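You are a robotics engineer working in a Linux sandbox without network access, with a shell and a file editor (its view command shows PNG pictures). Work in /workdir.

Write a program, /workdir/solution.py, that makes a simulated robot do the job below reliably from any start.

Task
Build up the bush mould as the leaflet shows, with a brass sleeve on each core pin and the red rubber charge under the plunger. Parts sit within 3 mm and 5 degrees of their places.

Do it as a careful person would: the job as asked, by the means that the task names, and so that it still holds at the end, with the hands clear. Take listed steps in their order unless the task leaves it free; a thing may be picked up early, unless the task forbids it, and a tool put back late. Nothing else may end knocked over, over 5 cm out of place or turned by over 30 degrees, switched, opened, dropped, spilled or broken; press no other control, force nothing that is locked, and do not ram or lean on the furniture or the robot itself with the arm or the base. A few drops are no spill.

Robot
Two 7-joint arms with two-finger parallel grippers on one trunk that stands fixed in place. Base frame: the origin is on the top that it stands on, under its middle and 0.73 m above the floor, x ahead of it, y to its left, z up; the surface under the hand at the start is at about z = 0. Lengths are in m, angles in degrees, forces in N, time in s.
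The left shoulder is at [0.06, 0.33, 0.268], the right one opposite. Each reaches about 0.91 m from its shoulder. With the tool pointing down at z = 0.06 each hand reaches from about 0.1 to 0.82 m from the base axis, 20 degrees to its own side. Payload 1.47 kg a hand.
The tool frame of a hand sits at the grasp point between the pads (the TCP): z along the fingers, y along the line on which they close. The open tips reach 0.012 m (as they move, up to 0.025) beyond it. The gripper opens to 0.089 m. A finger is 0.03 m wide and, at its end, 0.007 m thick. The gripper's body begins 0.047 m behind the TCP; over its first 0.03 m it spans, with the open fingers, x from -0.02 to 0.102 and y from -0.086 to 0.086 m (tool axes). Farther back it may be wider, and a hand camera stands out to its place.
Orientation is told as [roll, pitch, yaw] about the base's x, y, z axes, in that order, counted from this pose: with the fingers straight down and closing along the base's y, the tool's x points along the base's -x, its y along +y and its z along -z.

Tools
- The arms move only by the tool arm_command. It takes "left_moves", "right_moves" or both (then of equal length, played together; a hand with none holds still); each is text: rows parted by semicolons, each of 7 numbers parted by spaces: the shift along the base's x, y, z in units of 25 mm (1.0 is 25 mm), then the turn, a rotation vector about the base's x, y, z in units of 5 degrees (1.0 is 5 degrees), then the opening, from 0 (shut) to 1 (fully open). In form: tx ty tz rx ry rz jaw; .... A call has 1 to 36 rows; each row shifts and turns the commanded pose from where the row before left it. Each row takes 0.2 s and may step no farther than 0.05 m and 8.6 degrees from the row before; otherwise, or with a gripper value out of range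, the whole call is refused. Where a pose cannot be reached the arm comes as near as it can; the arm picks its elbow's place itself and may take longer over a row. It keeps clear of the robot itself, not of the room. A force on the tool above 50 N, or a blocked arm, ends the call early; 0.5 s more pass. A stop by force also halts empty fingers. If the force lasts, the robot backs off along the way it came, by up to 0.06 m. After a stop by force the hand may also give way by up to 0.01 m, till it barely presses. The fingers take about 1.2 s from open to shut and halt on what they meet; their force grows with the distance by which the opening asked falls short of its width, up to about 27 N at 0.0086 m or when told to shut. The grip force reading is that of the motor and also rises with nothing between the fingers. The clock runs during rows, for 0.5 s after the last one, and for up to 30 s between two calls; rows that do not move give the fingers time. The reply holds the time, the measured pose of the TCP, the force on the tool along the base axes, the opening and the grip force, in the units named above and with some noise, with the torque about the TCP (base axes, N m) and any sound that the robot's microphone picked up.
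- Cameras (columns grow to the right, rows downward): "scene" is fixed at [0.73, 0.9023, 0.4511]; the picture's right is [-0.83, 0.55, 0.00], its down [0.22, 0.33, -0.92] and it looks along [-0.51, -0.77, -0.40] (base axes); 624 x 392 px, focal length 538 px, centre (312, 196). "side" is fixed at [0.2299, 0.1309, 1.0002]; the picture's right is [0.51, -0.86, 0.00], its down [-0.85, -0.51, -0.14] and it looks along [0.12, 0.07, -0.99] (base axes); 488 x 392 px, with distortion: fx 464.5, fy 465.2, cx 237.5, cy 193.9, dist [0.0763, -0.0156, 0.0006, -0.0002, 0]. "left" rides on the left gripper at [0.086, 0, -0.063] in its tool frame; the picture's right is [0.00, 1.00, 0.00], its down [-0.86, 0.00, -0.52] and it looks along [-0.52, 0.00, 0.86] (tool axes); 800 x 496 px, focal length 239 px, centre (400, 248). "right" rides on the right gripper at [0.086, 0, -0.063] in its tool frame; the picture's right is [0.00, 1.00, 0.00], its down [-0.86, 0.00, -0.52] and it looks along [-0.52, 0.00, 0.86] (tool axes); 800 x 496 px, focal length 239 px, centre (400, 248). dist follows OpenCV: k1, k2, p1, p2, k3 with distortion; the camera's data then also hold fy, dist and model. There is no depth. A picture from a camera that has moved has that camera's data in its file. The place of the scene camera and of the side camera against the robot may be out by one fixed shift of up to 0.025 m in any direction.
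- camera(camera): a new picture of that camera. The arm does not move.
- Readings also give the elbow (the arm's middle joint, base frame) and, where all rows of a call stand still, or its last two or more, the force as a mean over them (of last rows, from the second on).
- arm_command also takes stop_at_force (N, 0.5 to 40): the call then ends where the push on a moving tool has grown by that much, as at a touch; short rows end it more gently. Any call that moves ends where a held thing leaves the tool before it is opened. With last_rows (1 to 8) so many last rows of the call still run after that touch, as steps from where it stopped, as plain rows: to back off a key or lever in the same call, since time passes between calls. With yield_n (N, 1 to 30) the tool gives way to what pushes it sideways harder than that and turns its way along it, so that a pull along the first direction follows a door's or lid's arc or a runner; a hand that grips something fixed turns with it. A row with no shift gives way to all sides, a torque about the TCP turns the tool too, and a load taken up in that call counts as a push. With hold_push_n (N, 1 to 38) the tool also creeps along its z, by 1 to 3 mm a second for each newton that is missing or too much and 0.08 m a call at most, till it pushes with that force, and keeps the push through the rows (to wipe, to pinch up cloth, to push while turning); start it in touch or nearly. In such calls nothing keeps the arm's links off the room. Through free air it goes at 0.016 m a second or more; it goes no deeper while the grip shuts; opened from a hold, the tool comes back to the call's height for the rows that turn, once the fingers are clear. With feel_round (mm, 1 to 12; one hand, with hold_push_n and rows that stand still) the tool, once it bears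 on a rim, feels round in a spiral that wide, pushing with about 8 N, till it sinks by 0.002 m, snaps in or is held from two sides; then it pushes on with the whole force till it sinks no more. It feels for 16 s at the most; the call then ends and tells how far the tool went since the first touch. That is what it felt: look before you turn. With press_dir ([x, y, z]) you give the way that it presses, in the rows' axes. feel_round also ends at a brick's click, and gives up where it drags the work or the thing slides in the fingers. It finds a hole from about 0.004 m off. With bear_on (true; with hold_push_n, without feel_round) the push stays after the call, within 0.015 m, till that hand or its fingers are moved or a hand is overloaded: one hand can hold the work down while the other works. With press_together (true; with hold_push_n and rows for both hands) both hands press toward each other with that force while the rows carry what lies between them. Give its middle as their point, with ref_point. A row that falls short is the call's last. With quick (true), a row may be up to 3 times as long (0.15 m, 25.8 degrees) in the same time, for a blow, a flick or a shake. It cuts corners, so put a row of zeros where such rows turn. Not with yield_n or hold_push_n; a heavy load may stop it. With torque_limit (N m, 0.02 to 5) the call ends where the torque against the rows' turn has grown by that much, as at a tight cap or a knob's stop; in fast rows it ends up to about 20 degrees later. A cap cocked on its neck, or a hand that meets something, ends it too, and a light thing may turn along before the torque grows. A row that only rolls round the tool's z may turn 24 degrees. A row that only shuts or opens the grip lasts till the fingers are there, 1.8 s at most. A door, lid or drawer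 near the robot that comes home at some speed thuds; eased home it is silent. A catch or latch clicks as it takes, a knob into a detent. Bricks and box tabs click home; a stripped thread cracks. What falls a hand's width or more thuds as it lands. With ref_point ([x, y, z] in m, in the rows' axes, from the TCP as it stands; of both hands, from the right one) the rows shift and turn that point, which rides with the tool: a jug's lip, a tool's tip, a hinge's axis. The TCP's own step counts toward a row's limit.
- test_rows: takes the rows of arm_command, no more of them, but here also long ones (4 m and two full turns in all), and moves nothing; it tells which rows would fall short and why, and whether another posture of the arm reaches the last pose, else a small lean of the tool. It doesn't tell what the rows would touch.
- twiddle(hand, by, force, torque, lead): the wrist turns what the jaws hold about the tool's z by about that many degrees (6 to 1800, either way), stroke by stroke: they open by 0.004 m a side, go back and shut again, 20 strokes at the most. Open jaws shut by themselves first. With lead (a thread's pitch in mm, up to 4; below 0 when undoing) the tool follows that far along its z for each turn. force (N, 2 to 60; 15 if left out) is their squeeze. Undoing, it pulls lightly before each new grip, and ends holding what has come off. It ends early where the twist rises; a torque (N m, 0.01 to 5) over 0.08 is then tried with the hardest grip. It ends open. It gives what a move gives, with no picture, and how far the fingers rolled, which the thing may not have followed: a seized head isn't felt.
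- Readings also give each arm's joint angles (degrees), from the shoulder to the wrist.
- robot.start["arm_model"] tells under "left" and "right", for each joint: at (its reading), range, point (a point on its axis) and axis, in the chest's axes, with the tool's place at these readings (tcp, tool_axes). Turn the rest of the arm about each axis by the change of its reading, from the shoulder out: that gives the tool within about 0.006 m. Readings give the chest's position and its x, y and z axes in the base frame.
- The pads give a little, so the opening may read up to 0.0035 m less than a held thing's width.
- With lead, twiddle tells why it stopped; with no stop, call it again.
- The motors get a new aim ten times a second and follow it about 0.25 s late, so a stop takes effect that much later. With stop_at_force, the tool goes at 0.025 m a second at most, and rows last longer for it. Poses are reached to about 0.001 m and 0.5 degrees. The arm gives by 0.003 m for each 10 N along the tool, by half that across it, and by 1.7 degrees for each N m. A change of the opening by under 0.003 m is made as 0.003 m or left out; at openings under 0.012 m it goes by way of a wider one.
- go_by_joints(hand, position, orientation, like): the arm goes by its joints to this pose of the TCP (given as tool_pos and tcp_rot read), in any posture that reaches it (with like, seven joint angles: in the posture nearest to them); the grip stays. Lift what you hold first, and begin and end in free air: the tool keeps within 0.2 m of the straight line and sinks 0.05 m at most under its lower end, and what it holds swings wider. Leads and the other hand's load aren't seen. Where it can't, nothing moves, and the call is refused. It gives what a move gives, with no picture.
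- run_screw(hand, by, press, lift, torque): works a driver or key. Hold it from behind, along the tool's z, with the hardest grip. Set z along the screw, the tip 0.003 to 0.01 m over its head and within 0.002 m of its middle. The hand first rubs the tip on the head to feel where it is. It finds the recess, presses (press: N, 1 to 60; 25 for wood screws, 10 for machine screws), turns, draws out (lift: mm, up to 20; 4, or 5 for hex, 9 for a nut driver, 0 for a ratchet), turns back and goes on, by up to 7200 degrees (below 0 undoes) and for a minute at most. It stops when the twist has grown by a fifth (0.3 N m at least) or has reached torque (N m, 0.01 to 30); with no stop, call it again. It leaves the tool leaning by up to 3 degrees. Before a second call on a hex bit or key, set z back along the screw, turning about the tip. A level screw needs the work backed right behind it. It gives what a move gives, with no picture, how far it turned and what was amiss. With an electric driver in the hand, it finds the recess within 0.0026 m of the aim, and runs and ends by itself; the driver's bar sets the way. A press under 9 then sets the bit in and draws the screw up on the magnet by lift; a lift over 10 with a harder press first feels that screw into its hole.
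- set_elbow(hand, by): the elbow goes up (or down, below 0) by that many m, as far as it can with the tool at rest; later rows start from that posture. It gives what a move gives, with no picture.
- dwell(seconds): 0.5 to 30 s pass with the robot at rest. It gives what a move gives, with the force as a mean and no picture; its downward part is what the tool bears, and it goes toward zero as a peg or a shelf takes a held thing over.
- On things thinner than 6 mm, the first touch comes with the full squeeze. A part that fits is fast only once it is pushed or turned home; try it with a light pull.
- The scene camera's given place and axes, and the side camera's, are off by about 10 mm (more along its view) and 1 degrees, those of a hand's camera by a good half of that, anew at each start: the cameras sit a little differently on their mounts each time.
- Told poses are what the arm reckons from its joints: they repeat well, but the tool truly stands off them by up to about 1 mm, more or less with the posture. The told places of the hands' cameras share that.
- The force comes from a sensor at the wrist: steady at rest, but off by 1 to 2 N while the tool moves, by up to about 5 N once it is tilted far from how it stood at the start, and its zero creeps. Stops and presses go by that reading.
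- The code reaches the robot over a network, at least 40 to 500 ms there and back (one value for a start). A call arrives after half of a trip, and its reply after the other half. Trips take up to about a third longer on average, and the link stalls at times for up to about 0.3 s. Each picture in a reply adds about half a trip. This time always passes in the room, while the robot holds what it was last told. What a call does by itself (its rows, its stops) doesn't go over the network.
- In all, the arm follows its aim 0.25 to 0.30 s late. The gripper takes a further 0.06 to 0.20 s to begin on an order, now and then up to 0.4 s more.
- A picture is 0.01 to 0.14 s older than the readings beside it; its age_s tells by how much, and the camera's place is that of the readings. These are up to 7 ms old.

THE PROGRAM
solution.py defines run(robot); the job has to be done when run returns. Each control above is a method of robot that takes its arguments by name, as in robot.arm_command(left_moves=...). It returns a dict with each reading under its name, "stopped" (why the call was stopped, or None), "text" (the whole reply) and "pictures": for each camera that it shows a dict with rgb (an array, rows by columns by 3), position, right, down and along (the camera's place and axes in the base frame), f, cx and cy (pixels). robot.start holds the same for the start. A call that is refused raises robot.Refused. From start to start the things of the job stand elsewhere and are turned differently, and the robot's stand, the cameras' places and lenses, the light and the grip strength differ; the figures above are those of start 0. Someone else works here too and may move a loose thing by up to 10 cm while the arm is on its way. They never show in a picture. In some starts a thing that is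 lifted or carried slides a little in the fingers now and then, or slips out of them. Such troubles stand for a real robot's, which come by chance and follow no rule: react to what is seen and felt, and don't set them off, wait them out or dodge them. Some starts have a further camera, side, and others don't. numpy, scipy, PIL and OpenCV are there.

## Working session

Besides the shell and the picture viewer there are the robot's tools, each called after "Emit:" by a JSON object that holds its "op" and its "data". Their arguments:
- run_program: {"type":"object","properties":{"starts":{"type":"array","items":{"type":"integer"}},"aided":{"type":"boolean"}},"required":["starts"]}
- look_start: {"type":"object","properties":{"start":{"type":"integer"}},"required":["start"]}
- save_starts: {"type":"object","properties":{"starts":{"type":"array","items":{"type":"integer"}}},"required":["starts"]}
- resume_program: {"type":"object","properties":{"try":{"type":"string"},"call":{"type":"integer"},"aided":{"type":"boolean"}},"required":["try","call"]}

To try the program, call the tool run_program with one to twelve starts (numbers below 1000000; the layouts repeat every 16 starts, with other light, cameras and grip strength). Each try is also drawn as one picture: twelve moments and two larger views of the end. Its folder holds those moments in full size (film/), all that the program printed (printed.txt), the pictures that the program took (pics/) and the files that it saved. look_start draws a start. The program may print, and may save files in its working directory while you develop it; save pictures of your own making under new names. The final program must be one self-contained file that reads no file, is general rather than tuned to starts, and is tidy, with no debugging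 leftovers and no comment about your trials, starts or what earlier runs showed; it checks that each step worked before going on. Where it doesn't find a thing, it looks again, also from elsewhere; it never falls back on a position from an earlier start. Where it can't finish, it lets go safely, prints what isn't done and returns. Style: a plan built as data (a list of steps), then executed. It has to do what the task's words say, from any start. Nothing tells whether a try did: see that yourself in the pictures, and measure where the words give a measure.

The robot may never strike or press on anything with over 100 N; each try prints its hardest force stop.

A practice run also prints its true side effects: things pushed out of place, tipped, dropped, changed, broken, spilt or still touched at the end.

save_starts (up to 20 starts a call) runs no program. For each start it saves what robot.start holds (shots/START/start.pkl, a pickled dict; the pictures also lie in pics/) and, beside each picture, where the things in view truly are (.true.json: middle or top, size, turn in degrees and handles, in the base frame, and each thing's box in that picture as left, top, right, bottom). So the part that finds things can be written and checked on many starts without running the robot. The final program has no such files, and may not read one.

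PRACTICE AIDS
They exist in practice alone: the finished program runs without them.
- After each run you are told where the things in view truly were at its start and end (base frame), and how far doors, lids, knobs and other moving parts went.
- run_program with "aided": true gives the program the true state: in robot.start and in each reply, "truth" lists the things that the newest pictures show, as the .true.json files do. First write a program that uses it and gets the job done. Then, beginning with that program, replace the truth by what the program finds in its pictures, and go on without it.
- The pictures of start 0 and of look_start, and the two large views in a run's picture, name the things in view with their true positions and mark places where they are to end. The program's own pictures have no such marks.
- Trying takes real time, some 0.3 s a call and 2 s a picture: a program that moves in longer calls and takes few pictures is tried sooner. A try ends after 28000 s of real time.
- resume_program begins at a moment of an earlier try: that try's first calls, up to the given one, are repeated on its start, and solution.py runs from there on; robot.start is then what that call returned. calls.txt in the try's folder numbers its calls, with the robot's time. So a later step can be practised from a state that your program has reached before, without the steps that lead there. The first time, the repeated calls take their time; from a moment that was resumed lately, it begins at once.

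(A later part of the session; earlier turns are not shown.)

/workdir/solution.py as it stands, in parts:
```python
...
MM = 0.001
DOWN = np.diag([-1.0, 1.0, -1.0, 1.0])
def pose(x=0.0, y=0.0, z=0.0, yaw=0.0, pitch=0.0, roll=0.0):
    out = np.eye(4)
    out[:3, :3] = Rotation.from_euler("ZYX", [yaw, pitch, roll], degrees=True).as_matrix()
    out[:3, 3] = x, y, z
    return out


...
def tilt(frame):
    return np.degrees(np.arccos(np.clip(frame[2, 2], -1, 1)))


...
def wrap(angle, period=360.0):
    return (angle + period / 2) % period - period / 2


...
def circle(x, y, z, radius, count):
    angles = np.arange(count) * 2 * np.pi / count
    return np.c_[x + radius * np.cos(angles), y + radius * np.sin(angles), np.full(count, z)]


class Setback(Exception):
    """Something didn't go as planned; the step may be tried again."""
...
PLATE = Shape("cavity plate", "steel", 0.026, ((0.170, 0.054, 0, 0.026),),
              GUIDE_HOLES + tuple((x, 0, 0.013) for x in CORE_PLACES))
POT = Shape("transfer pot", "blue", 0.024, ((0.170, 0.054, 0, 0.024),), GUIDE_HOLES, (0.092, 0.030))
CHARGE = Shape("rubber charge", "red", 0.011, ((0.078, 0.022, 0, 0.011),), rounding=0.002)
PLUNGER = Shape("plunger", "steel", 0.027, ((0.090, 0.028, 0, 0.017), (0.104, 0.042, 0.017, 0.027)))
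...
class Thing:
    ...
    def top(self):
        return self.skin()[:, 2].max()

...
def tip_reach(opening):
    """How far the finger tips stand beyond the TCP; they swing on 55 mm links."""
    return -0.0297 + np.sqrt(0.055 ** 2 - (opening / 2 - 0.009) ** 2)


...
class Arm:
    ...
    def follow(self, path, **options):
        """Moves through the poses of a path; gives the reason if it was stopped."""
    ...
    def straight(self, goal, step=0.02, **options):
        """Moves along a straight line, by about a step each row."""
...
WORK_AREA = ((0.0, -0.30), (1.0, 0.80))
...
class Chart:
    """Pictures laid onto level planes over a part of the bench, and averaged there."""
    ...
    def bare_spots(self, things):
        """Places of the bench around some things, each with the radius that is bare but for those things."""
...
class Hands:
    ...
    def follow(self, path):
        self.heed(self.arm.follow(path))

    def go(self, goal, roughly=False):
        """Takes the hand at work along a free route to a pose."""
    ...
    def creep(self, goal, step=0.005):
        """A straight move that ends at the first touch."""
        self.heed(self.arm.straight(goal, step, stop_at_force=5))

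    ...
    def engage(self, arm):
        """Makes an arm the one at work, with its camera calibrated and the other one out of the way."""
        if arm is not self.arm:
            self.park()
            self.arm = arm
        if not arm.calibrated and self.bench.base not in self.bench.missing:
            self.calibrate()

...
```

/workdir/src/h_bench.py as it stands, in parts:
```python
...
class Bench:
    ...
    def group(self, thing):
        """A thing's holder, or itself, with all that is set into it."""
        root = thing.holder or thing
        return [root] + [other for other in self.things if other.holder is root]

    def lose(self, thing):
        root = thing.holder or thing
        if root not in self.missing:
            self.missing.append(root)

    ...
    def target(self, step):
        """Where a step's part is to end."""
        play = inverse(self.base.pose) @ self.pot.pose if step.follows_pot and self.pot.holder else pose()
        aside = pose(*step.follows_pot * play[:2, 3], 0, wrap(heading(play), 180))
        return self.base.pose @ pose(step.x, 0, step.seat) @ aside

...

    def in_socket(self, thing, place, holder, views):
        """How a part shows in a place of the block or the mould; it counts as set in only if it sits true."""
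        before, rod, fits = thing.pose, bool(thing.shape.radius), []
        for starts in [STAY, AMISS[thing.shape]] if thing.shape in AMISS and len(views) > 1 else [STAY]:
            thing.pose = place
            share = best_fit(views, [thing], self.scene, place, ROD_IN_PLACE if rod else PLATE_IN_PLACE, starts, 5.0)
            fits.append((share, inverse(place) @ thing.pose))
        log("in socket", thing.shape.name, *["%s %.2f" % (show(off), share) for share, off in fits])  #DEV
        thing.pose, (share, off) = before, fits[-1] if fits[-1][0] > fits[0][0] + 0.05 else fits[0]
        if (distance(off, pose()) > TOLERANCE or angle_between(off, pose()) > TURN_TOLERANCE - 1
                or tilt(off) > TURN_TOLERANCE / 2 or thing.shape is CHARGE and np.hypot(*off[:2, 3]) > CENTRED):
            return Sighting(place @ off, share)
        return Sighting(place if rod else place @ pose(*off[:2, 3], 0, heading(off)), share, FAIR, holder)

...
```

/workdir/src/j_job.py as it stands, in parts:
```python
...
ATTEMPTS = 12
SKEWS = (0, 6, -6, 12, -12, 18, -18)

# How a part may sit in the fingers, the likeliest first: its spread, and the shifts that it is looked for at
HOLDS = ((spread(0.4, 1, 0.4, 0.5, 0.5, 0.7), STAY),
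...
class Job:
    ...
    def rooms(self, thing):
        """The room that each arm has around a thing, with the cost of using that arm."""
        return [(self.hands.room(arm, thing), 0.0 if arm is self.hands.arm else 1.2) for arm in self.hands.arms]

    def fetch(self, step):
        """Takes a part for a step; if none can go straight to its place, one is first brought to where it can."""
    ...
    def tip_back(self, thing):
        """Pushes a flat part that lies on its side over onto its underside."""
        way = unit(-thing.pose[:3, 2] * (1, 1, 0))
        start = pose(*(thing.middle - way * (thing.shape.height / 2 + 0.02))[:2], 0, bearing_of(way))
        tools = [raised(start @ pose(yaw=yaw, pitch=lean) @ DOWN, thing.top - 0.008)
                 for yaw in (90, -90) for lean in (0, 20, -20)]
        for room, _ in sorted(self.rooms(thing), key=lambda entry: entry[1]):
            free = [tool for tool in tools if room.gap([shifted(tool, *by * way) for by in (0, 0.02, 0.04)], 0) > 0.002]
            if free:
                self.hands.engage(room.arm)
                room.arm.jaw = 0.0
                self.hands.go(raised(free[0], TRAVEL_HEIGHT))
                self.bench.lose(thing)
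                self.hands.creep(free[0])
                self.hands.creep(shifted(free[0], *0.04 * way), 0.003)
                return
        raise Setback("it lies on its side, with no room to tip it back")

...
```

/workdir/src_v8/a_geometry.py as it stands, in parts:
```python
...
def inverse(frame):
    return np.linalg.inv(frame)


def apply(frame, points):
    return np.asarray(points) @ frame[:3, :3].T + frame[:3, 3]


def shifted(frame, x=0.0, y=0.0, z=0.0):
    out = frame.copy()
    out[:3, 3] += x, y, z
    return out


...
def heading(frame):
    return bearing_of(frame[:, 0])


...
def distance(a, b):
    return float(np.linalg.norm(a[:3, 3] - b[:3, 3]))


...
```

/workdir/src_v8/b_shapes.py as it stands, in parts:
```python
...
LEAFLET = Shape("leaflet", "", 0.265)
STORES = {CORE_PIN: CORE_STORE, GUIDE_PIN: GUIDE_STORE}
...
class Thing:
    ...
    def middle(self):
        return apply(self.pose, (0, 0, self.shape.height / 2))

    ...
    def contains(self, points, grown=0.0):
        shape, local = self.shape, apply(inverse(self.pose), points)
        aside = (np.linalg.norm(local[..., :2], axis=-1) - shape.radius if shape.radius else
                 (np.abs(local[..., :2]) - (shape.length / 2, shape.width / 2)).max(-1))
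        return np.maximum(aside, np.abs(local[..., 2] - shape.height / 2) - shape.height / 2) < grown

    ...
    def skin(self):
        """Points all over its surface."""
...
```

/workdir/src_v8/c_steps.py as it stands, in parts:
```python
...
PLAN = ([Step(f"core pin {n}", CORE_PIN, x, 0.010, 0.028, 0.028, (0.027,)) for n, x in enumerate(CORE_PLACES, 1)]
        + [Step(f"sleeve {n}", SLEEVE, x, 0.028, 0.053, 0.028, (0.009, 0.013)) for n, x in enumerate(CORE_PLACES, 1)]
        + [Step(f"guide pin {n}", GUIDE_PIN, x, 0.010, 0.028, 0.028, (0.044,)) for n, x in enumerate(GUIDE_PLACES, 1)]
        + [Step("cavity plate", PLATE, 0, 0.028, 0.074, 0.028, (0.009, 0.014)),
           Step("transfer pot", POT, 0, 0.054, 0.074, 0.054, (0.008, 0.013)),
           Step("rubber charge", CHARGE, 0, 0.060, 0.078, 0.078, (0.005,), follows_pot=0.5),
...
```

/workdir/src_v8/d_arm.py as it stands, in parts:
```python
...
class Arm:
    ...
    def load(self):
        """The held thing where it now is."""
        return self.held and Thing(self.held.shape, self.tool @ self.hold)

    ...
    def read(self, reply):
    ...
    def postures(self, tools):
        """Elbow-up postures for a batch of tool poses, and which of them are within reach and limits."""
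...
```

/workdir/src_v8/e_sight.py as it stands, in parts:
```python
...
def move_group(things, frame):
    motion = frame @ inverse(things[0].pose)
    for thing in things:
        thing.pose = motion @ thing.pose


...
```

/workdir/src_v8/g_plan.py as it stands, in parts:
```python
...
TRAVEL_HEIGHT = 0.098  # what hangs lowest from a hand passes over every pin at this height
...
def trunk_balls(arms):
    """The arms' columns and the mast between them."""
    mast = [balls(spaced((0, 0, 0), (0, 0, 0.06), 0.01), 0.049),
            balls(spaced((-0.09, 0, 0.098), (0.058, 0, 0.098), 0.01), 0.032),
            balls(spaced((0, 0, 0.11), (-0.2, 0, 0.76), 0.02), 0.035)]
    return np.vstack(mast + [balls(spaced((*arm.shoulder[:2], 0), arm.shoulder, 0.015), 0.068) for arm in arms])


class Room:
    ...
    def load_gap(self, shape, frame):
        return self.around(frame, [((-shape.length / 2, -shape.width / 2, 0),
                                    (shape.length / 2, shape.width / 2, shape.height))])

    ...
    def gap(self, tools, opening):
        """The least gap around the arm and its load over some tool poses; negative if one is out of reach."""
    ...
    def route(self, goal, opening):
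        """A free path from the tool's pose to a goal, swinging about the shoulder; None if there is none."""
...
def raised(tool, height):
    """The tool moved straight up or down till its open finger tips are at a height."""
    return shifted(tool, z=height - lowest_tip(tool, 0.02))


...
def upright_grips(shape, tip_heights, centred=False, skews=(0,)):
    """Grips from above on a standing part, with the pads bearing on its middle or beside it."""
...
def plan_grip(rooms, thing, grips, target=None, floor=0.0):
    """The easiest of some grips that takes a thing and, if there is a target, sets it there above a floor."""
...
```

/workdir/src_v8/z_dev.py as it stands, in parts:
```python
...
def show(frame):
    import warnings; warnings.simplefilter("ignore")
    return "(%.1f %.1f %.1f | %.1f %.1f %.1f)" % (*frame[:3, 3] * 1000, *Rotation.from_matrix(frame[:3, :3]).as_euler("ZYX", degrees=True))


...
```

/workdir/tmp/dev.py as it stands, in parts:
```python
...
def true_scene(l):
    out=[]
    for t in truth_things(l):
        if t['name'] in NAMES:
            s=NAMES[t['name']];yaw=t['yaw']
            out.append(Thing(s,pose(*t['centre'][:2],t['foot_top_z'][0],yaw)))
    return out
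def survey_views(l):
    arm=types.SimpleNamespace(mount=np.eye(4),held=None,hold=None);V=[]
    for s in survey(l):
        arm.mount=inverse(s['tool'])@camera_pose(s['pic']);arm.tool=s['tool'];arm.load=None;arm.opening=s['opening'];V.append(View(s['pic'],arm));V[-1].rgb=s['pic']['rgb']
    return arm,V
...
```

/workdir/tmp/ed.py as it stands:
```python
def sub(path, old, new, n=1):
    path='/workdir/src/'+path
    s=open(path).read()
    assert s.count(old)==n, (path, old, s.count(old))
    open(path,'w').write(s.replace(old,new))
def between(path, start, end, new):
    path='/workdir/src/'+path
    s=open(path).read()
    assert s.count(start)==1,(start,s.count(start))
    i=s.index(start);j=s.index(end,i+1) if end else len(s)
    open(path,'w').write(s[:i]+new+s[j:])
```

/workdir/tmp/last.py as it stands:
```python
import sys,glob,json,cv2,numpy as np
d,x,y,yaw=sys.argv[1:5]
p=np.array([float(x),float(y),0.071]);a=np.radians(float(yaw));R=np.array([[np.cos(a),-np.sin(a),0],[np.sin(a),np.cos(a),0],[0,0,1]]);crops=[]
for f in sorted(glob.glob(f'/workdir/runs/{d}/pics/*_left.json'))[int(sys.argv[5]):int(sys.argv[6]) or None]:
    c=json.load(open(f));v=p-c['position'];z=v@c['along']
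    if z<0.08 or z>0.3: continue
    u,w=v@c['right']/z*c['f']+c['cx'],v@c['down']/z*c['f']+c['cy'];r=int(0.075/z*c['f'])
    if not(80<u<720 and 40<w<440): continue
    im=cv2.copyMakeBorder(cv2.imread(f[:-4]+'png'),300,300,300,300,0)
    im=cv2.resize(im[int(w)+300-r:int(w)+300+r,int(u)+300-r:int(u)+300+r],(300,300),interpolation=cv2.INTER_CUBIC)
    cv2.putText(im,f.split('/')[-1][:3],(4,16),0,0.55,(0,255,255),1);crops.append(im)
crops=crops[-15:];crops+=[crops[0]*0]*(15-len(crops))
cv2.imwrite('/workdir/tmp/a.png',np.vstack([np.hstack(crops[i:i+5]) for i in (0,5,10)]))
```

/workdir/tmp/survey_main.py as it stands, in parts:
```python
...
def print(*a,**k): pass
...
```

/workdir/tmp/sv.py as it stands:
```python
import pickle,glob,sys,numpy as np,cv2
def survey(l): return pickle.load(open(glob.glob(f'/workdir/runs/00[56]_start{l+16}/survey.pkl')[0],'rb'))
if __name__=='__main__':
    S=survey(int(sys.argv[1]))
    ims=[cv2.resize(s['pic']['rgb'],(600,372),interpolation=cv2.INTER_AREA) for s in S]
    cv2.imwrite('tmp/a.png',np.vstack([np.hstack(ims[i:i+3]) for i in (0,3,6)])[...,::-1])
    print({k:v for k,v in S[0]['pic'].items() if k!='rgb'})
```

View /workdir/runs/039_start2015/film.png

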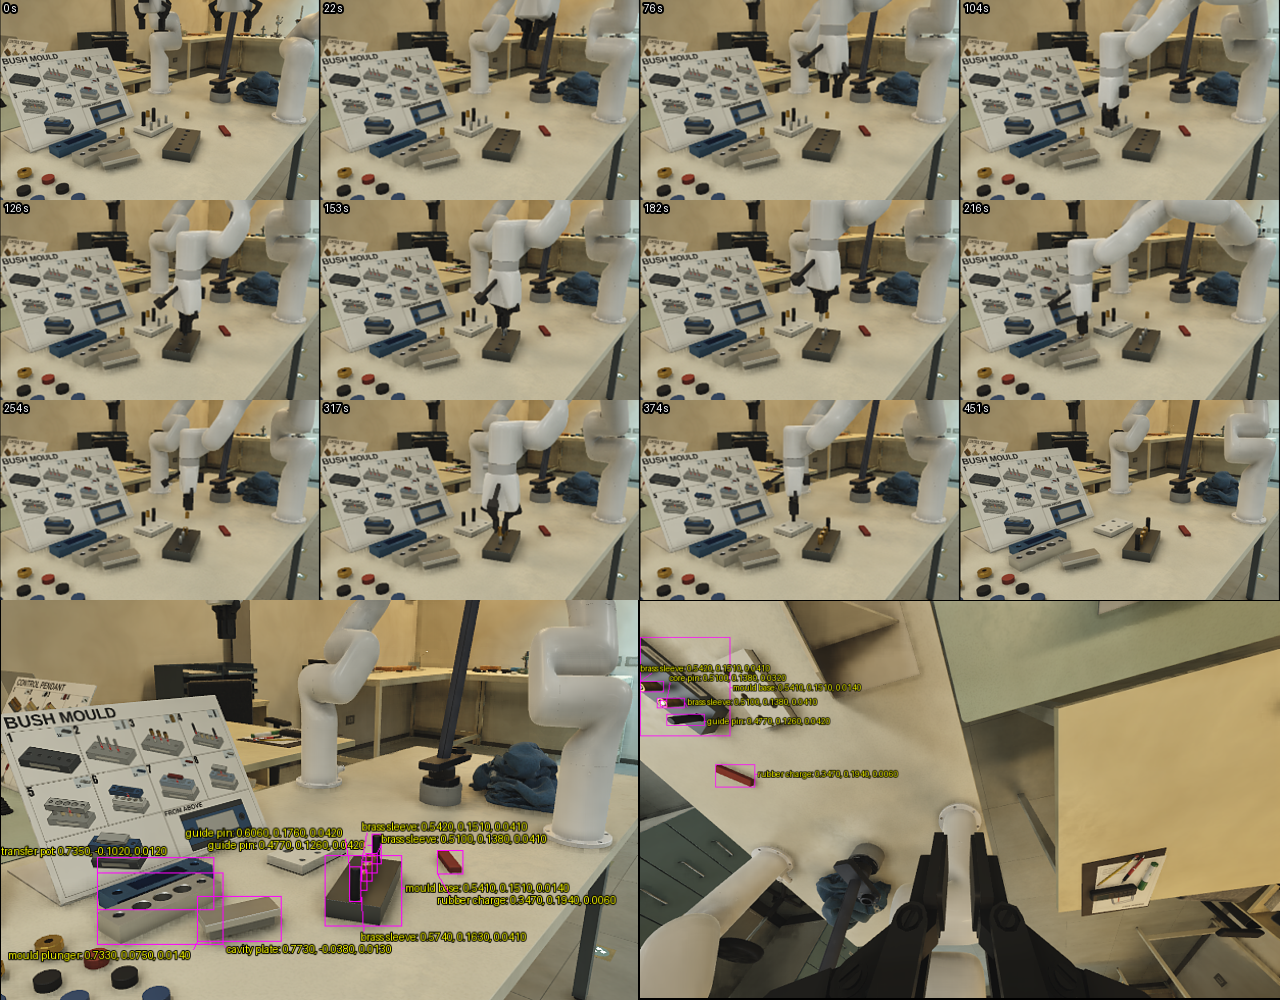

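```bash
cd /workdir && python tmp/last.py 039_start2011 0.38 0.252 29 -18 0; ls tmp/*.py src; cat tmp/resume.py; cat src/z_dev.py; cat build.sh
```

```text
tmp/cal0.py
tmp/crops.py
tmp/dev.py
tmp/drops.py
tmp/e60.py
tmp/e61.py
tmp/e62.py
tmp/e63.py
tmp/e64.py
tmp/e70.py
tmp/e71.py
tmp/e72.py
tmp/ed.py
tmp/elbows.py
tmp/explore_head.py
tmp/final_v1.py
tmp/final_v2.py
tmp/final_v3.py
tmp/g_job_old.py
tmp/hook_off.py
tmp/hook_shift.py
tmp/inject.py
tmp/kin0.py
tmp/last.py
tmp/m1.py
tmp/m2.py
tmp/m3.py
tmp/m4.py
tmp/plot.py
tmp/reach.py
tmp/resume.py
tmp/stack.py
tmp/survey_main.py
tmp/sv.py
tmp/t1.py
tmp/t2.py
tmp/t20.py
tmp/t21.py
tmp/t22.py
tmp/t23.py
tmp/t24.py
tmp/t3.py
tmp/t30.py
tmp/t31.py
tmp/t32.py
tmp/t33.py
tmp/t34.py
tmp/t35.py
tmp/t4.py
tmp/t40.py
tmp/t41.py
tmp/t42.py
tmp/t43.py
tmp/t44.py
tmp/t45.py
tmp/t46.py
tmp/t47.py
tmp/t48.py
tmp/t5.py
tmp/t50.py
tmp/t51.py
tmp/t52.py
tmp/t53.py
tmp/t54.py
tmp/t55.py
tmp/t56.py
tmp/t57.py
tmp/t58.py
tmp/t59.py
tmp/t6.py
tmp/t60.py
tmp/t61.py
tmp/t62.py
tmp/t7.py
tmp/t8.py
tmp/t80.py
tmp/t81.py
tmp/t9.py
tmp/tab.py
tmp/unused.py
tmp/vis0.py

src:
a_geometry.py
b_shapes.py
c_steps.py
d_arm.py
e_sight.py
f_search.py
g_plan.py
h_bench.py
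i_hands.py
j_job.py
z_dev.py
# usage: resume.py RUN "log text" [steps]   -> appends a state-restoring run() to the dev build; prints the call number
import sys,pickle,re,base64,glob,subprocess,numpy as np
run,text=sys.argv[1:3];count=int(sys.argv[3]) if len(sys.argv)>3 else 99
d=glob.glob(f'/workdir/runs/*{run}')[-1];L=open(d+'/log.txt').read().splitlines()
k=next(i for i,l in enumerate(L) if text in l)
t=[float(m.group(1)) for l in L[:k] if (m:=re.match(r' +([\d.]+) [lr] ',l))][-1]
last={m.group(1):1 for l in L[:k] if (m:=re.match(r' +[\d.]+ ([lr]) ',l))};who=[m.group(1) for l in L[:k] if (m:=re.match(r' +[\d.]+ ([lr]) ',l))][-1]
vi=next(int(l.split()[1]) for l in L[k:] if l.startswith('    view')) if any(l.startswith('    view') for l in L[k:]) else -1
M=pickle.load(open(d+'/views.pkl','rb'));m=M[vi]
call=[int(l.split()[0]) for l in open(d+'/calls.txt') if l[0].isdigit() and float(l.split()[1])<=t+0.06 and 'camera' not in l][-1]
st=pickle.load(open('/workdir/shots/0/start.pkl','rb'))
for p in st['pictures'].values(): p.pop('rgb')
st={k:v for k,v in st.items() if k not in('text','truth')}
state=dict(start=st,scene=m['scene'],who=who,arms={x['arm']:x['mount'] for x in M[:vi%len(M)]})
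subprocess.run('/workdir/build.sh')
open('/workdir/solution.py','a').write(f'''

def real_run(robot):
    import base64, types
    S = pickle.loads(base64.b64decode({base64.b64encode(pickle.dumps(state))!r}))
    fake = types.SimpleNamespace(**{{n: getattr(robot, n) for n in ("arm_command", "camera", "go_by_joints", "set_elbow", "dwell", "Refused")}}, start=S["start"])
    job = Job(fake); start_log(job); bench = job.bench
    free = list(bench.things)
    for name, frame, holder, held in S["scene"]:
        thing = next(t for t in free if t.shape.name == name); free.remove(thing)
        thing.pose, thing.holder = frame, {{"base": bench.base, "pin block": bench.block, None: None}}[holder]
    for thing in free: thing.holder = None
    bench.missing = free
    grid = np.mgrid[0.2:0.6:0.02, -0.05:0.45:0.02].reshape(2, -1).T
    bench.spots = np.c_[grid, np.full(len(grid), 0.2)]
    for arm in job.hands.arms:
        arm.read(robot.start); arm.jaw = arm.opening / FULL_OPENING
        if arm.name in S["arms"]:
            arm.mount, arm.calibrated = S["arms"][arm.name], True
        if arm.name[0] == S["who"]: job.hands.arm = arm
    if "HOOK" in globals(): HOOK(job)
    job.carry_out(PLAN[:len(PLAN) - len(bench.undone(PLAN)) + {count}])
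    print("left:", [step.title for step in bench.undone(PLAN)])
    job.withdraw()
''')
print('try',d.split('/')[-1],'call',call,'time',t)


import pickle, time, traceback
LOG = {"job": None, "views": [], "file": None, "truth": None, "last": {}}
TRUE_NAMES = {"mould base": "base", "mould plunger": "plunger", "mould leaflet": "leaflet"}


def show(frame):
    import warnings; warnings.simplefilter("ignore")
    return "(%.1f %.1f %.1f | %.1f %.1f %.1f)" % (*frame[:3, 3] * 1000, *Rotation.from_matrix(frame[:3, :3]).as_euler("ZYX", degrees=True))


def log(*words):
    if LOG["file"] is None:
        LOG["file"] = open("log.txt", "w")
    LOG["file"].write(" ".join("%.2f" % w if isinstance(w, float) and abs(w) > .1 else str(w) for w in words) + "\n")
    LOG["file"].flush()


def log_sightings(tag, thing, found):
    log(tag, thing.shape.name, *["%s%s%s %.2f*%.2f" % ((Thing(thing.shape, f.pose).middle * 1000).round().astype(int).tolist(), "u" if tilt(f.pose) < 20 else "l", "S" if f.holder else "", f.support, f.score) for f in found[:3]])


def start_log(job):
    LOG["job"] = job


def log_reply(arm, reply):
    log("    %.1f %s %s F%s T%s w%.1f g%.0f j%s %s" % (reply["time_s"], arm.name[0], show(arm.tool @ DOWN), arm.force.round(1).tolist(),
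        np.round(reply[arm.name + "_ft_torque"], 2).tolist(), arm.opening * 1000, arm.squeeze, arm.angles[[2, 3, 6]].round().astype(int).tolist(), (reply["stopped"] or "")[:160]))
    sounds = [l for l in reply.get("text", "").splitlines() if "sound" in l.lower() or "heard" in l.lower()]
    if sounds: log("SOUND", sounds)
    if reply["stopped"] and "as much as was asked" not in reply["stopped"]: log("STOPPED", reply["stopped"][:200])


def true_things():
    truth = LOG["truth"] or []
    return truth.get("things", []) if isinstance(truth, dict) else truth


def log_hold(view):
    near = [t for t in true_things() if TRUE_NAMES.get(t["name"], t["name"]) == view.load.shape.name]
    if near:
        t = min(near, key=lambda t: np.linalg.norm(np.array(t["centre"]) - view.load.middle))
        log("   true-est", ((np.array(t["centre"]) - view.load.middle) @ view.tool[:3, :3] * 1000).round(1).tolist(), "tilt true", t["tilt"], "est %.1f" % tilt(view.load.pose))


def log_view(view, picture):
    job = LOG["job"]
    index = len(LOG["views"])
    LOG["views"].append(dict(pic={k: v for k, v in picture.items() if k != "rgb"}, arm=view.arm.name, tool=view.tool, mount=view.arm.mount, opening=view.opening,
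                             scene=[(t.shape.name, t.pose, t.holder and t.holder.shape.name, t is view.arm.held) for t in job.bench.scene], hold=view.arm.hold, firm=view.arm.firm_hold, truth=true_things()))
    log("    view", index)
    pickle.dump(LOG["views"], open("views.pkl", "wb"))


class Spy:
    def __init__(self, robot):
        self.robot = robot

    def __getattr__(self, name):
        return getattr(self.robot, name)

    def camera(self, **args):
        reply = self.robot.camera(**args)
        LOG["truth"] = reply.get("truth")
        return reply


real_run = run


def run(robot):
    try:
        real_run(Spy(robot))
    except Exception:
        log(traceback.format_exc())
        print(traceback.format_exc()[-300:])
#!/bin/bash
# ./build.sh [final]
cd /workdir
if [ "$1" = final ]; then cat src/[a-y]_*.py | grep -v '#DEV' > solution.py; else cat src/[a-z]_*.py > solution.py; fi
python -m py_compile solution.py && wc -l solution.py
```

View /workdir/tmp/a.png

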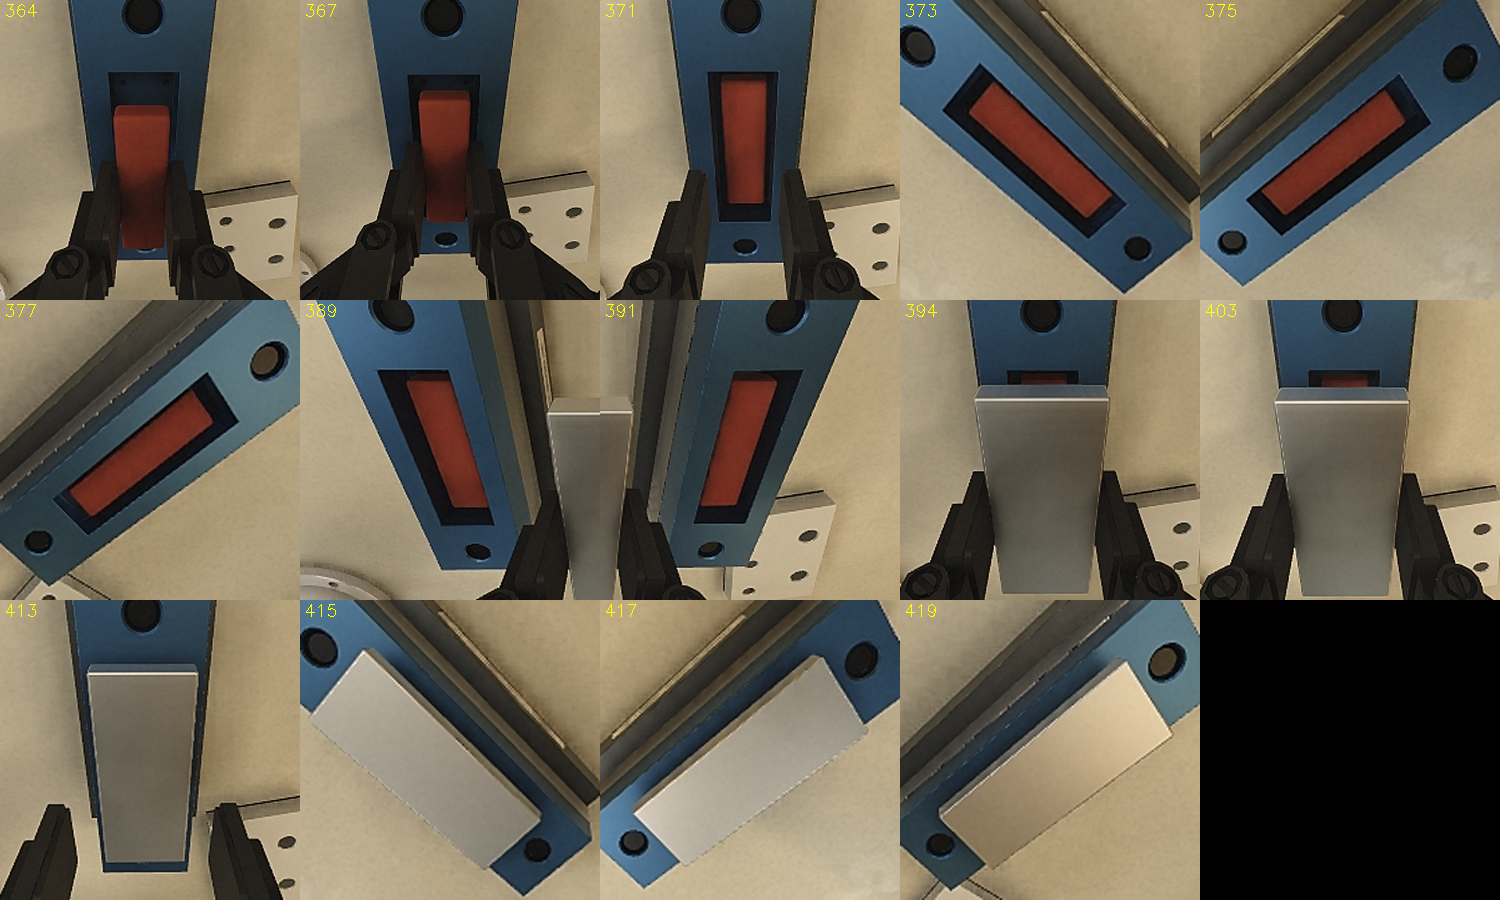

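```bash
cd /workdir && cat tmp/dev.py; echo ------; cat tmp/reach.py; echo ------; cat tmp/drops.py; ls shots | head -40 | tr '\n' ' '; cat tmp/ed.py
```

```text
import sys,pickle,glob,time,types
sys.path.insert(0,'/workdir/tmp')
from plot import things as truth_things
from sv import survey
def log_reply(*a): pass
def log_view(v,p): v.rgb=p['rgb']
def log(*a): pass
def log_sightings(*a): pass
def show(f): return ""
for f in sorted(glob.glob('/workdir/src/[a-h]_*.py')): exec(compile(open(f).read(),f,'exec'))
np.set_printoptions(precision=3,suppress=True,linewidth=170)
NAMES={'mould base':BASE,'cavity plate':PLATE,'transfer pot':POT,'rubber charge':CHARGE,'mould plunger':PLUNGER,'mould leaflet':LEAFLET,'pin block':BLOCK,'brass sleeve':SLEEVE,'core pin':CORE_PIN,'guide pin':GUIDE_PIN}
def true_scene(l):
    out=[]
    for t in truth_things(l):
        if t['name'] in NAMES:
            s=NAMES[t['name']];yaw=t['yaw']
            out.append(Thing(s,pose(*t['centre'][:2],t['foot_top_z'][0],yaw)))
    return out
def survey_views(l):
    arm=types.SimpleNamespace(mount=np.eye(4),held=None,hold=None);V=[]
    for s in survey(l):
        arm.mount=inverse(s['tool'])@camera_pose(s['pic']);arm.tool=s['tool'];arm.load=None;arm.opening=s['opening'];V.append(View(s['pic'],arm));V[-1].rgb=s['pic']['rgb']
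    return arm,V
def draw(v,things,scene=(),k=2):
    im=cv2.resize(v.rgb,None,fx=k,fy=k,interpolation=cv2.INTER_CUBIC)
    for t in things:
        P,q,n,dk=v.visible_edges(t,scene)
        for p,d in zip(q,dk): cv2.circle(im,tuple(((p+.5)*k*16-8).astype(int)),12,(255,0,255) if d else (0,255,0),-1,cv2.LINE_AA,4)
    return im
def mstr(m): return f"{m[:3,3]*1000} {Rotation.from_matrix(m[:3,:3]).as_rotvec(degrees=True)}"
SH={s.name:s for s in NAMES.values()}
class Replay:
    def __init__(s,run):
        s.dir=glob.glob(f'/workdir/runs/*{run}')[-1];s.meta=pickle.load(open(s.dir+'/views.pkl','rb'))
        s.files=sorted((f for f in glob.glob(s.dir+'/pics/*.png') if not f.split('/')[-1].startswith('000_')),key=lambda f:int(f.split('/')[-1].split('_')[0]))
    def get(s,i):
        m=s.meta[i];arm=types.SimpleNamespace(mount=m['lens']@m['mount'] if 'lens' in m else m['mount'],tool=m['tool'] if 'tool' in m else camera_pose(m['pic'])@inverse(m['lens']),load=None,opening=m['opening'],name=m['arm'],held=None,hold=None)
        v=View(dict(m['pic'],rgb=cv2.imread(s.files[i])[...,::-1].copy()),arm);sc=[];held=None
        for n,p,h,hd in m['scene']:
            sc.append(Thing(SH[n],p,h))
            if hd: held=sc[-1];held.pose=v.tool@m['hold']
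        for t in sc: t.holder=next((o for o in sc if o.shape.name==t.holder),None)
        if held: arm.held=held;arm.hold=m['hold'];v.load=Thing(held.shape,held.pose)
        return v,sc,held
def crop(im,k=2,box=(230,60,570,400)): return im[box[1]*k:box[3]*k,box[0]*k:box[2]*k]
def tile(ims,n,path='/workdir/tmp/a.png'):
    ims=list(ims)
    while len(ims)%n: ims.append(0*ims[0])
    cv2.imwrite(path,np.vstack([np.hstack(ims[i:i+n]) for i in range(0,len(ims),n)])[...,::-1])
def show(f): return "(%.1f %.1f %.1f | %.1f %.1f %.1f)" % (*f[:3,3]*1000,*Rotation.from_matrix(f[:3,:3]).as_euler("ZYX",degrees=True))
------
import sys; sys.path.insert(0,'tmp')
from plot import things
import numpy as np
for s in range(16):
    out=[]
    for t in things(s):
        if t['name'] in('rubber puck','core pin','guide pin','mould leaflet'):continue
        c=np.array(t['centre'][:2]); 
        dl=c-[.06,.33];dr=c-[.06,-.33]
        l,r=np.linalg.norm(dl),np.linalg.norm(dr)
        if l>0.64 or l<0.24 or t['name']=='mould base':
            rel=lambda d:round((t['yaw']-np.degrees(np.arctan2(d[1],d[0]))+90)%180-90)
            out.append(f"{t['name'].split()[1]}{c} L{l:.3f}/{rel(dl)} R{r:.3f}/{rel(dr)}")
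    print(s,' | '.join(out))
------
exec(open('/workdir/tmp/dev.py').read())
import re
def drops(run):
    R=Replay(run);out=[]
    for l in open(R.dir+'/log.txt'):
        m=re.match(r'DROP (.*) (\d+) (\S+) (\S+)$',l.strip())
        if m: out.append((m[1],int(m[2]),float(m[3]),float(m[4])))
    return R,out
TN={'plunger':'mould plunger'}
if __name__=='__main__':
  for run in ('011_start2','011_start4','011_start6'):
    R,D=drops(run);prev=set()
    for n,i,x,y in D:
        seen={}
        for k in range(i,min(i+3,len(R.meta))):
            for t in R.meta[k]['truth']:
                if t['name']==TN.get(n,n): seen[tuple(t['centre'])]=t
        known=[p for nn,p,h,hd in R.meta[i]['scene'] if nn==n]
        new=[t for c,t in seen.items() if all(np.linalg.norm(np.array(c[:2])-p[:2,3])>0.004 for p in known)]
        print(run[4:],n,i,(x,y),[(t['centre'],t['yaw'],t['tilt']) for t in new])
0 1 10 11 12 13 14 15 2 3 32 37 4 41 46 48 49 5 50 51 52 53 54 55 56 57 58 59 6 60 61 62 63 7 8 9 def sub(path, old, new, n=1):
    path='/workdir/src/'+path
    s=open(path).read()
    assert s.count(old)==n, (path, old, s.count(old))
    open(path,'w').write(s.replace(old,new))
def between(path, start, end, new):
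    path='/workdir/src/'+path
    s=open(path).read()
    assert s.count(start)==1,(start,s.count(start))
    i=s.index(start);j=s.index(end,i+1) if end else len(s)
    open(path,'w').write(s[:i]+new+s[j:])
```

```bash
cd /workdir && cat > tmp/mc.py <<'EOF'
exec(open('/workdir/tmp/dev.py').read())
for f in sorted(glob.glob('/workdir/src/[ij]_*.py')): exec(compile(''.join(l for l in open(f) if '#DEV' not in l),f,'exec'))
ST=pickle.load(open('/workdir/shots/0/start.pkl','rb'))
class Done(Exception): pass
def make(l,step_index):
    job=Job(types.SimpleNamespace(start=ST,Refused=Exception));b=job.bench
    free=list(b.things)
    for t in true_scene(l):
        if t.shape in STORES: continue
        m=next(x for x in free if x.shape is t.shape);free.remove(m)
        move_group(b.group(m),t.pose) if t.shape is not LEAFLET else setattr(m,'pose',t.pose)
    b.missing=[x for x in free if x.shape not in STORES]
    for step in PLAN[:step_index]:
        t=min((x for x in b.things if x.shape is step.shape and x.holder is not b.base),key=lambda x:distance(x.pose,b.base.pose))
        t.holder=None;t.pose=b.target(step);t.holder=b.base
    for a in job.hands.arms:
        a.tool=a.parked;a.angles=a.postures(a.parked)[0][0]
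    return job
def outcome(job,step):
    def take(thing,grip): job.taken=thing,grip
    def put_down(): raise Done('via')
    job.take,job.put_down=take,put_down
    try:
        job.fetch(step);return 'direct'
    except Done as d: return str(d)
    except Setback as s: return 'none'
def displace(job,thing,rng,least=0.004):
    b=job.bench;g=b.group(thing);before=g[0].pose
    while True:
        a,r=rng.uniform(0,2*np.pi),rng.uniform(0.04,0.1)
        move_group(g,shifted(before,r*np.cos(a),r*np.sin(a)))
        sk=g[0].skin()
        ok=all(not o.contains(sk,least).any() and not g[0].contains(o.skin(),least).any() for o in b.scene if o not in g and o.shape is not LEAFLET)
        lf=apply(inverse(b.leaflet.pose),sk)
        ok&=not((np.abs(lf[:,0])<0.215)&(np.abs(lf[:,1])<0.105)).any()
        tb=trunk_balls(job.hands.arms)
        ok&=(np.linalg.norm(sk[:,None]-tb[:,:3],axis=2)-tb[:,3]).min()>0
        if ok: return r*np.cos(a),r*np.sin(a)
if __name__=='__main__':
    import collections
    N=int(sys.argv[1]);part=int(sys.argv[2]);res=collections.Counter();bad=[]
    for l in range(part,16,2):
        for si in (0,5,6,8,9,10,11):
            for k in range(N):
                job=make(l,si);step=PLAN[si];b=job.bench
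                t=next(x for x in b.things if x.shape is step.shape and x.holder is not b.base)
                d=displace(job,t,np.random.default_rng([l,si,k]))
                o=outcome(job,step);res[step.title,o]+=1
                if o=='none': bad.append((l,si,k));print(l,step.title,k,b.group(t)[0].middle[:2],round(heading(t.pose)),flush=True)
    print(sorted(res.items()));pickle.dump(bad,open(f'/workdir/tmp/bad{part}.pkl','wb'))
EOF
(time OMP_NUM_THREADS=1 timeout 560 python tmp/mc.py 10 0 > tmp/mc0.txt 2>&1) 2>&1 | grep real & (OMP_NUM_THREADS=1 timeout 560 python tmp/mc.py 10 1 > tmp/mc1.txt 2>&1); wait; cat tmp/mc0.txt tmp/mc1.txt
```

```text
real	2m28.277s
14 rubber charge 9 [0.152 0.339] 67
[(('cavity plate', 'direct'), 80), (('core pin 1', 'direct'), 80), (('guide pin 1', 'direct'), 80), (('plunger', 'direct'), 80), (('rubber charge', 'direct'), 70), (('rubber charge', 'none'), 1), (('rubber charge', 'via'), 9), (('sleeve 3', 'direct'), 80), (('transfer pot', 'direct'), 78), (('transfer pot', 'via'), 2)]
1 rubber charge 2 [0.169 0.299] -99
1 rubber charge 9 [0.158 0.313] -99
5 transfer pot 1 [ 0.824 -0.092] -85
5 transfer pot 2 [ 0.813 -0.07 ] -85
5 transfer pot 6 [ 0.825 -0.035] -85
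5 transfer pot 7 [ 0.797 -0.088] -85
5 transfer pot 9 [ 0.797 -0.06 ] -85
9 transfer pot 0 [0.515 0.177] 43
9 transfer pot 5 [0.531 0.191] 43
9 rubber charge 8 [0.161 0.277] 55
9 rubber charge 9 [0.134 0.25 ] 55
11 rubber charge 1 [0.301 0.297] -163
13 transfer pot 7 [ 0.854 -0.003] -19
13 plunger 5 [0.891 0.206] -95
13 plunger 7 [0.863 0.152] -95
15 transfer pot 5 [ 0.793 -0.123] -1
[(('cavity plate', 'direct'), 80), (('core pin 1', 'direct'), 80), (('guide pin 1', 'direct'), 80), (('plunger', 'direct'), 71), (('plunger', 'none'), 2), (('plunger', 'via'), 7), (('rubber charge', 'direct'), 66), (('rubber charge', 'none'), 5), (('rubber charge', 'via'), 9), (('sleeve 3', 'direct'), 80), (('transfer pot', 'direct'), 65), (('transfer pot', 'none'), 9), (('transfer pot', 'via'), 6)]
```

```bash
cd /workdir && rm -rf src_v9 && cp -r src src_v9 && grep -n "def slide" -A24 src/j_job.py && grep -n "def fetch" -A26 src/j_job.py && tail -n 8 src/g_plan.py && cat tmp/hook_off.py
```

```text
166:    def slide(self, thing, target):
167-        """Slides a part that lies loose beside its place into it, with the shut finger tips on its top."""
168-        hands, arm = self.hands, self.hands.arm
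169-        arm.jaw, room = 0.0, hands.room(arm, thing)
170-        lies = pose(*thing.pose[:3, 3], heading(thing.pose))
171-        tools = (raised(lies @ pose(yaw=yaw, pitch=lean) @ DOWN, thing.top + 0.012)
172-                 for lean in (0, 14, -14, 28, -28) for yaw in (0, 180))
173-        free = (tool for tool in tools if room.gap([tool], 0) > 0 and hands.route(raised(tool, TRAVEL_HEIGHT)))
174-        tool = next(free, None)
175-        if tool is None:
176-            raise Setback("there is no room to slide it")
177-        hands.go(raised(tool, TRAVEL_HEIGHT))
178-        self.bench.lose(thing)
179-        hands.creep(tool)
180-        if arm.straight(shifted(tool, z=-0.016), 0.001, stop_at_force=2):
181-            way, grip = inverse(lies) @ target, inverse(lies) @ arm.tool
182-            path = [lies @ pose(*share * way[:2, 3], 0, share * wrap(heading(way), 180)) @ grip
183-                    for share in (0, 0, 0, 0.25, 0.5, 0.75, 1)]
184-            arm.follow(path, hold_push_n=3, press_dir=[0, 0, -1])
185-
186-    # ---- setting it in ----
187-
188-    def check_charge(self, views):
189-        """Makes sure, before it is covered, that the charge still lies where it was put."""
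190-        bench = self.bench
34:    def fetch(self, step):
35-        """Takes a part for a step; if none can go straight to its place, one is first brought to where it can."""
36-        bench, shape = self.bench, step.shape
37-        parts = [thing for thing in bench.scene if thing.shape is shape and thing.holder is not bench.base]
38-        parts.sort(key=lambda thing: distance(thing.pose, bench.base.pose))
39-        grips = upright_grips(shape, step.tips, step.drops_in)
40-        for thing in parts:
41-            if step.drops_in and thing.upright and distance(thing.pose, bench.target(step)) < 0.009:
42-                return self.slide(thing, bench.target(step))
43-            grip = thing.upright and plan_grip(self.rooms(thing), thing, grips, bench.target(step), step.floor)
44-            if grip:
45-                return self.take(thing, grip)
46-        for thing in parts:
47-            if not (thing.upright or shape.radius):
48-                return self.tip_back(thing)
49-            kinds = ([upright_grips(shape, step.tips, skews=SKEWS)] if thing.upright else
50-                     [lying_grips(shape), scooping_grips(shape)])
51-            for grips in kinds:
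52-                grip = plan_grip(self.rooms(thing), thing, grips)
53-                if grip:
54-                    self.take(thing, grip)
55-                    return self.put_down()
56-        raise Setback("there is no way to grip it")
57-
58-    def take(self, thing, grip):
59-        """Comes down over a part, looking at it twice, grips it and lifts it."""
60-        hands, arm = self.hands, grip.arm
        if pick is not None and target is not None:
            tool = grip.pads @ inverse(pad_frame(shape))
            place_cost, turn = best_place(room, shape, tool, target, floor, bound - pick_cost)
        if pick is not None and turn is not None:
            best = replace(grip, cost=cost + pick_cost + place_cost, arm=room.arm, turn=turns[pick])
    return best




def HOOK(job):
    plain = job.bring
    count = [0]
    def bring(step):
        seated = plain(step)
        count[0] += 1
        if count[0] == 1:
            arm = job.hands.arm
            by = OFF * job.bench.base.pose[:3, 0]
            job.hands.align(shifted(arm.tool, *by))
            return shifted(seated, *by)
        return seated
    job.bring = bring
```

```bash
cd /workdir && python - <<'EOF'
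import sys; sys.path.insert(0,'tmp')
from ed import sub, between
s=open('src/g_plan.py').read().rstrip('\n')+'''


def plan_slide(rooms, thing, target, floor=0.0):
    """An arm and its tool's path that slide a flat part to a target, with the shut finger tips on its top."""
    shape, lies = thing.shape, pose(*thing.pose[:3, 3], heading(thing.pose))
    way, sunk = inverse(lies) @ target, max(floor + 0.003 - thing.top, 0)
    stops = [lies @ pose(*share * way[:2, 3], 0, share * wrap(heading(way), 180))
             for share in np.linspace(0, 1, 5 + 4 * int(distance(lies, target) / 0.016))]
    leads = (0,) if sunk else (0.32, 0.43) if shape.pocket else (0, 0.32, 0.43)
    for lead, lean, (room, _), yaw in itertools.product(leads, (0, 14, -14, 28, -28, 42, -42), rooms,
                                                        range(0, 360, 180 if sunk else 30)):
        tips = pose(np.copysign(lead * shape.length, way[0, 3]), 0, shape.height, yaw, lean) @ DOWN
        path = [stop @ tips @ pose(0.015 * np.sign(lean), 0, -tip_reach(0)) for stop in stops]
        if (room.gap([shifted(tool, z=sunk) for tool in path[::4]], 0) > 0.002
                and room.route(raised(path[0], TRAVEL_HEIGHT), 0)):
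            return room.arm, path
    return None


'''
open('src/g_plan.py','w').write(s)
sub('h_bench.py','''    def in_socket(self, thing, place, holder, views):''','''    def is_bare(self, shape, place):
        """Whether the bench was seen to go on all round a flat part at a place."""
        along = apply(place, np.outer((-0.4, 0, 0.4), (shape.length, 0, 0)))
        nearest = np.linalg.norm(self.spots[:, :2] - along[:, None, :2], axis=2).argmin(1)
        return (self.spots[nearest, 2] > shape.width / 2).all()

    def in_socket(self, thing, place, holder, views):''')
sub('j_job.py','''        return [(self.hands.room(arm, thing), 0.0 if arm is self.hands.arm else 1.2) for arm in self.hands.arms]
''','''        arms = sorted(self.hands.arms, key=lambda arm: arm is not self.hands.arm)
        return [(self.hands.room(arm, thing), cost) for arm, cost in zip(arms, (0.0, 1.2))]
''')
sub('j_job.py','''"""The room that each arm has around a thing, with the cost of using that arm."""''','''"""The room that each arm has around a thing, with the cost of using that arm; the one at work first."""''')
sub('j_job.py','''for room, _ in sorted(self.rooms(thing), key=lambda entry: entry[1]):''','''for room, _ in self.rooms(thing):''')
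sub('j_job.py','''                return self.slide(thing, bench.target(step))
''','''                return self.slide(thing, [bench.target(step)], step.floor)
''')
sub('j_job.py','''                    return self.put_down()
        raise Setback("there is no way to grip it")
''','''                    return self.put_down()
            if not shape.radius:
                return self.slide(thing, self.roomier_places(thing, step))
        raise Setback("there is no way to grip it")
''')
between('j_job.py','    def slide(self, thing, target):','    # ---- setting it in ----','''    def roomier_places(self, thing, step):
        """The places to which a flat part can be slid unhindered and where it can be gripped, the best first."""
        shape, rooms, places = thing.shape, self.rooms(thing), []
        room, grips = rooms[0][0], upright_grips(shape, step.tips)
        needed = np.clip(room.load_gap(shape, thing.pose) - MM, 0, 0.005)
        for far, way in itertools.product((0.05, 0.1), circle(0, 0, 0, 1, 12)):
            stops = [shifted(thing.pose, *by * way) for by in np.linspace(0.01, far, 7)]
            if self.bench.is_bare(shape, stops[-1]) and all(room.load_gap(shape, stop) > needed for stop in stops):
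                grip = plan_grip(rooms, Thing(shape, stops[-1]), grips)
                places += [(grip.cost + 15 * far, stops[-1])] if grip else []
        return [place for _, place in sorted(places, key=lambda entry: entry[0])]

    def slide(self, thing, targets, floor=0.0):
        """Slides a flat part to the first of some targets that a hand can take it to, pressing on its top."""
        hands, rooms = self.hands, self.rooms(thing)
        arm, path = next(filter(None, (plan_slide(rooms, thing, target, floor) for target in targets)), (None, None))
        if path is None:
            raise Setback("there is no room to grip it or to slide it")
        hands.engage(arm)
        arm.jaw = 0.0
        hands.go(raised(path[0], TRAVEL_HEIGHT))
        self.bench.lose(thing)
        hands.creep(shifted(path[0], z=0.012))
        if arm.straight(shifted(path[0], z=-0.009), 0.001, stop_at_force=2):
            path = [shifted(tool, z=arm.tool[2, 3] - tool[2, 3]) for tool in path[:1] * 2 + path]
            arm.follow(path, hold_push_n=SLIDING_PUSH[thing.shape], press_dir=[0, 0, -1])

''')
sub('j_job.py','''SKEWS = (0, 6, -6, 12, -12, 18, -18)
''','''SKEWS = (0, 6, -6, 12, -12, 18, -18)
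SLIDING_PUSH = {CHARGE: 3, PLUNGER: 8, PLATE: 14, POT: 14}  # newtons
''')
EOF
./build.sh final; awk 'length>120' solution.py
cat > tmp/mc2.py <<'EOF'
exec(open('/workdir/tmp/mc.py').read().split("if __name__")[0])
import os
def spots(l):
    f=f'/workdir/tmp/spots{l}.npy'
    if not os.path.exists(f):
        arm,V=survey_views(l);np.save(f,Chart(V,WORK_AREA,0.0025).bare_spots([t for t in true_scene(l) if t.shape is not LEAFLET]))
    return np.load(f)
def report(job,step,t,tag):
    job.bench.spots=spots(l);t0=time.time()
    places=job.roomier_places(t,step);t1=time.time();rooms=job.rooms(t)
    for n,p in enumerate(places):
        r=plan_slide(rooms,t,p)
        if r: break
    else: print(tag,t.middle[:2],'NO SLIDE',len(places),round(time.time()-t0));return
    arm,path=r
    print(tag,t.middle[:2],'by',(p-t.pose)[:2,3],n,len(places),arm.name,'tool',show(inverse(t.pose)@path[0]@DOWN),'tilt %.0f'%tilt(path[0]@DOWN),round(t1-t0),round(time.time()-t1),flush=True)
if __name__=='__main__':
    l=15;job=make(15,8);t=next(x for x in job.bench.things if x.shape is PLATE);t.pose=pose(.773,-.038,0,180);report(job,PLAN[8],t,'2015')
    for part in (0,1):
        for l,si,k in pickle.load(open(f'/workdir/tmp/bad{part}.pkl','rb')):
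            job=make(l,si);step=PLAN[si];b=job.bench
            t=next(x for x in b.things if x.shape is step.shape and x.holder is not b.base)
            displace(job,t,np.random.default_rng([l,si,k]));report(job,step,t,f'{l} {step.title} {k}')
EOF
OMP_NUM_THREADS=1 timeout 560 python tmp/mc2.py
```

```text
1966 solution.py
2015 [ 0.773 -0.038] NO SLIDE 0 2
14 rubber charge 9 [0.152 0.339] by [0.1 0. ] 0 8 left tool (2.6 -4.6 39.3 | 120.0 -42.0 0.0) tilt 42 3 1
1 rubber charge 2 [0.169 0.299] by [0.1 0. ] 0 7 left tool (0.9 -1.5 39.7 | -60.0 -28.0 0.0) tilt 28 1 1
1 rubber charge 9 [0.158 0.313] by [ 0.087 -0.05 ] 0 7 left tool (-2.6 4.6 39.3 | -60.0 -42.0 0.0) tilt 42 1 1
5 transfer pot 1 [ 0.824 -0.092] by [-0.087  0.05 ] 0 1 right tool (-54.4 1.7 52.7 | -90.0 28.0 -0.0) tilt 28 1 1
5 transfer pot 2 [ 0.813 -0.07 ] by [-0.1  0. ] 0 2 left tool (-53.5 1.5 52.7 | -120.0 28.0 0.0) tilt 28 0 1
5 transfer pot 6 [ 0.825 -0.035] by [-0.087  0.05 ] 0 2 left tool (-53.5 1.5 52.7 | -120.0 28.0 0.0) tilt 28 1 1
5 transfer pot 7 [ 0.797 -0.088] by [-0.087  0.05 ] 0 1 left tool (-53.5 1.5 52.7 | -120.0 28.0 0.0) tilt 28 0 1
5 transfer pot 9 [ 0.797 -0.06 ] by [-0.087  0.05 ] 0 1 left tool (-52.9 0.9 52.7 | -150.0 28.0 0.0) tilt 28 0 1
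9 transfer pot 0 [0.515 0.177] NO SLIDE 0 2
9 transfer pot 5 [0.531 0.191] by [-0.05  -0.087] 0 1 left tool (-54.4 0.0 48.6 | -0.0 0.0 0.0) tilt 0 2 0
9 rubber charge 8 [0.161 0.277] by [0.1 0. ] 0 9 left tool (0.9 1.5 39.7 | 60.0 -28.0 -0.0) tilt 28 2 1
9 rubber charge 9 [0.134 0.25 ] by [ 0.05  -0.087] 0 9 left tool (0.9 1.5 39.7 | 60.0 -28.0 -0.0) tilt 28 2 1
11 rubber charge 1 [0.301 0.297] by [0.025 0.043] 0 11 left tool (-0.0 0.0 35.6 | 60.0 0.0 0.0) tilt 0 1 0
13 transfer pot 7 [ 0.854 -0.003] by [-0.1  0. ] 0 2 left tool (-52.9 -0.9 52.7 | 150.0 28.0 0.0) tilt 28 0 1
13 plunger 5 [0.891 0.206] NO SLIDE 0 6
13 plunger 7 [0.863 0.152] NO SLIDE 0 4
15 transfer pot 5 [ 0.793 -0.123] by [-0.087  0.05 ] 0 1 right tool (-54.4 0.0 48.6 | 0.0 0.0 0.0) tilt 0 0 1
```

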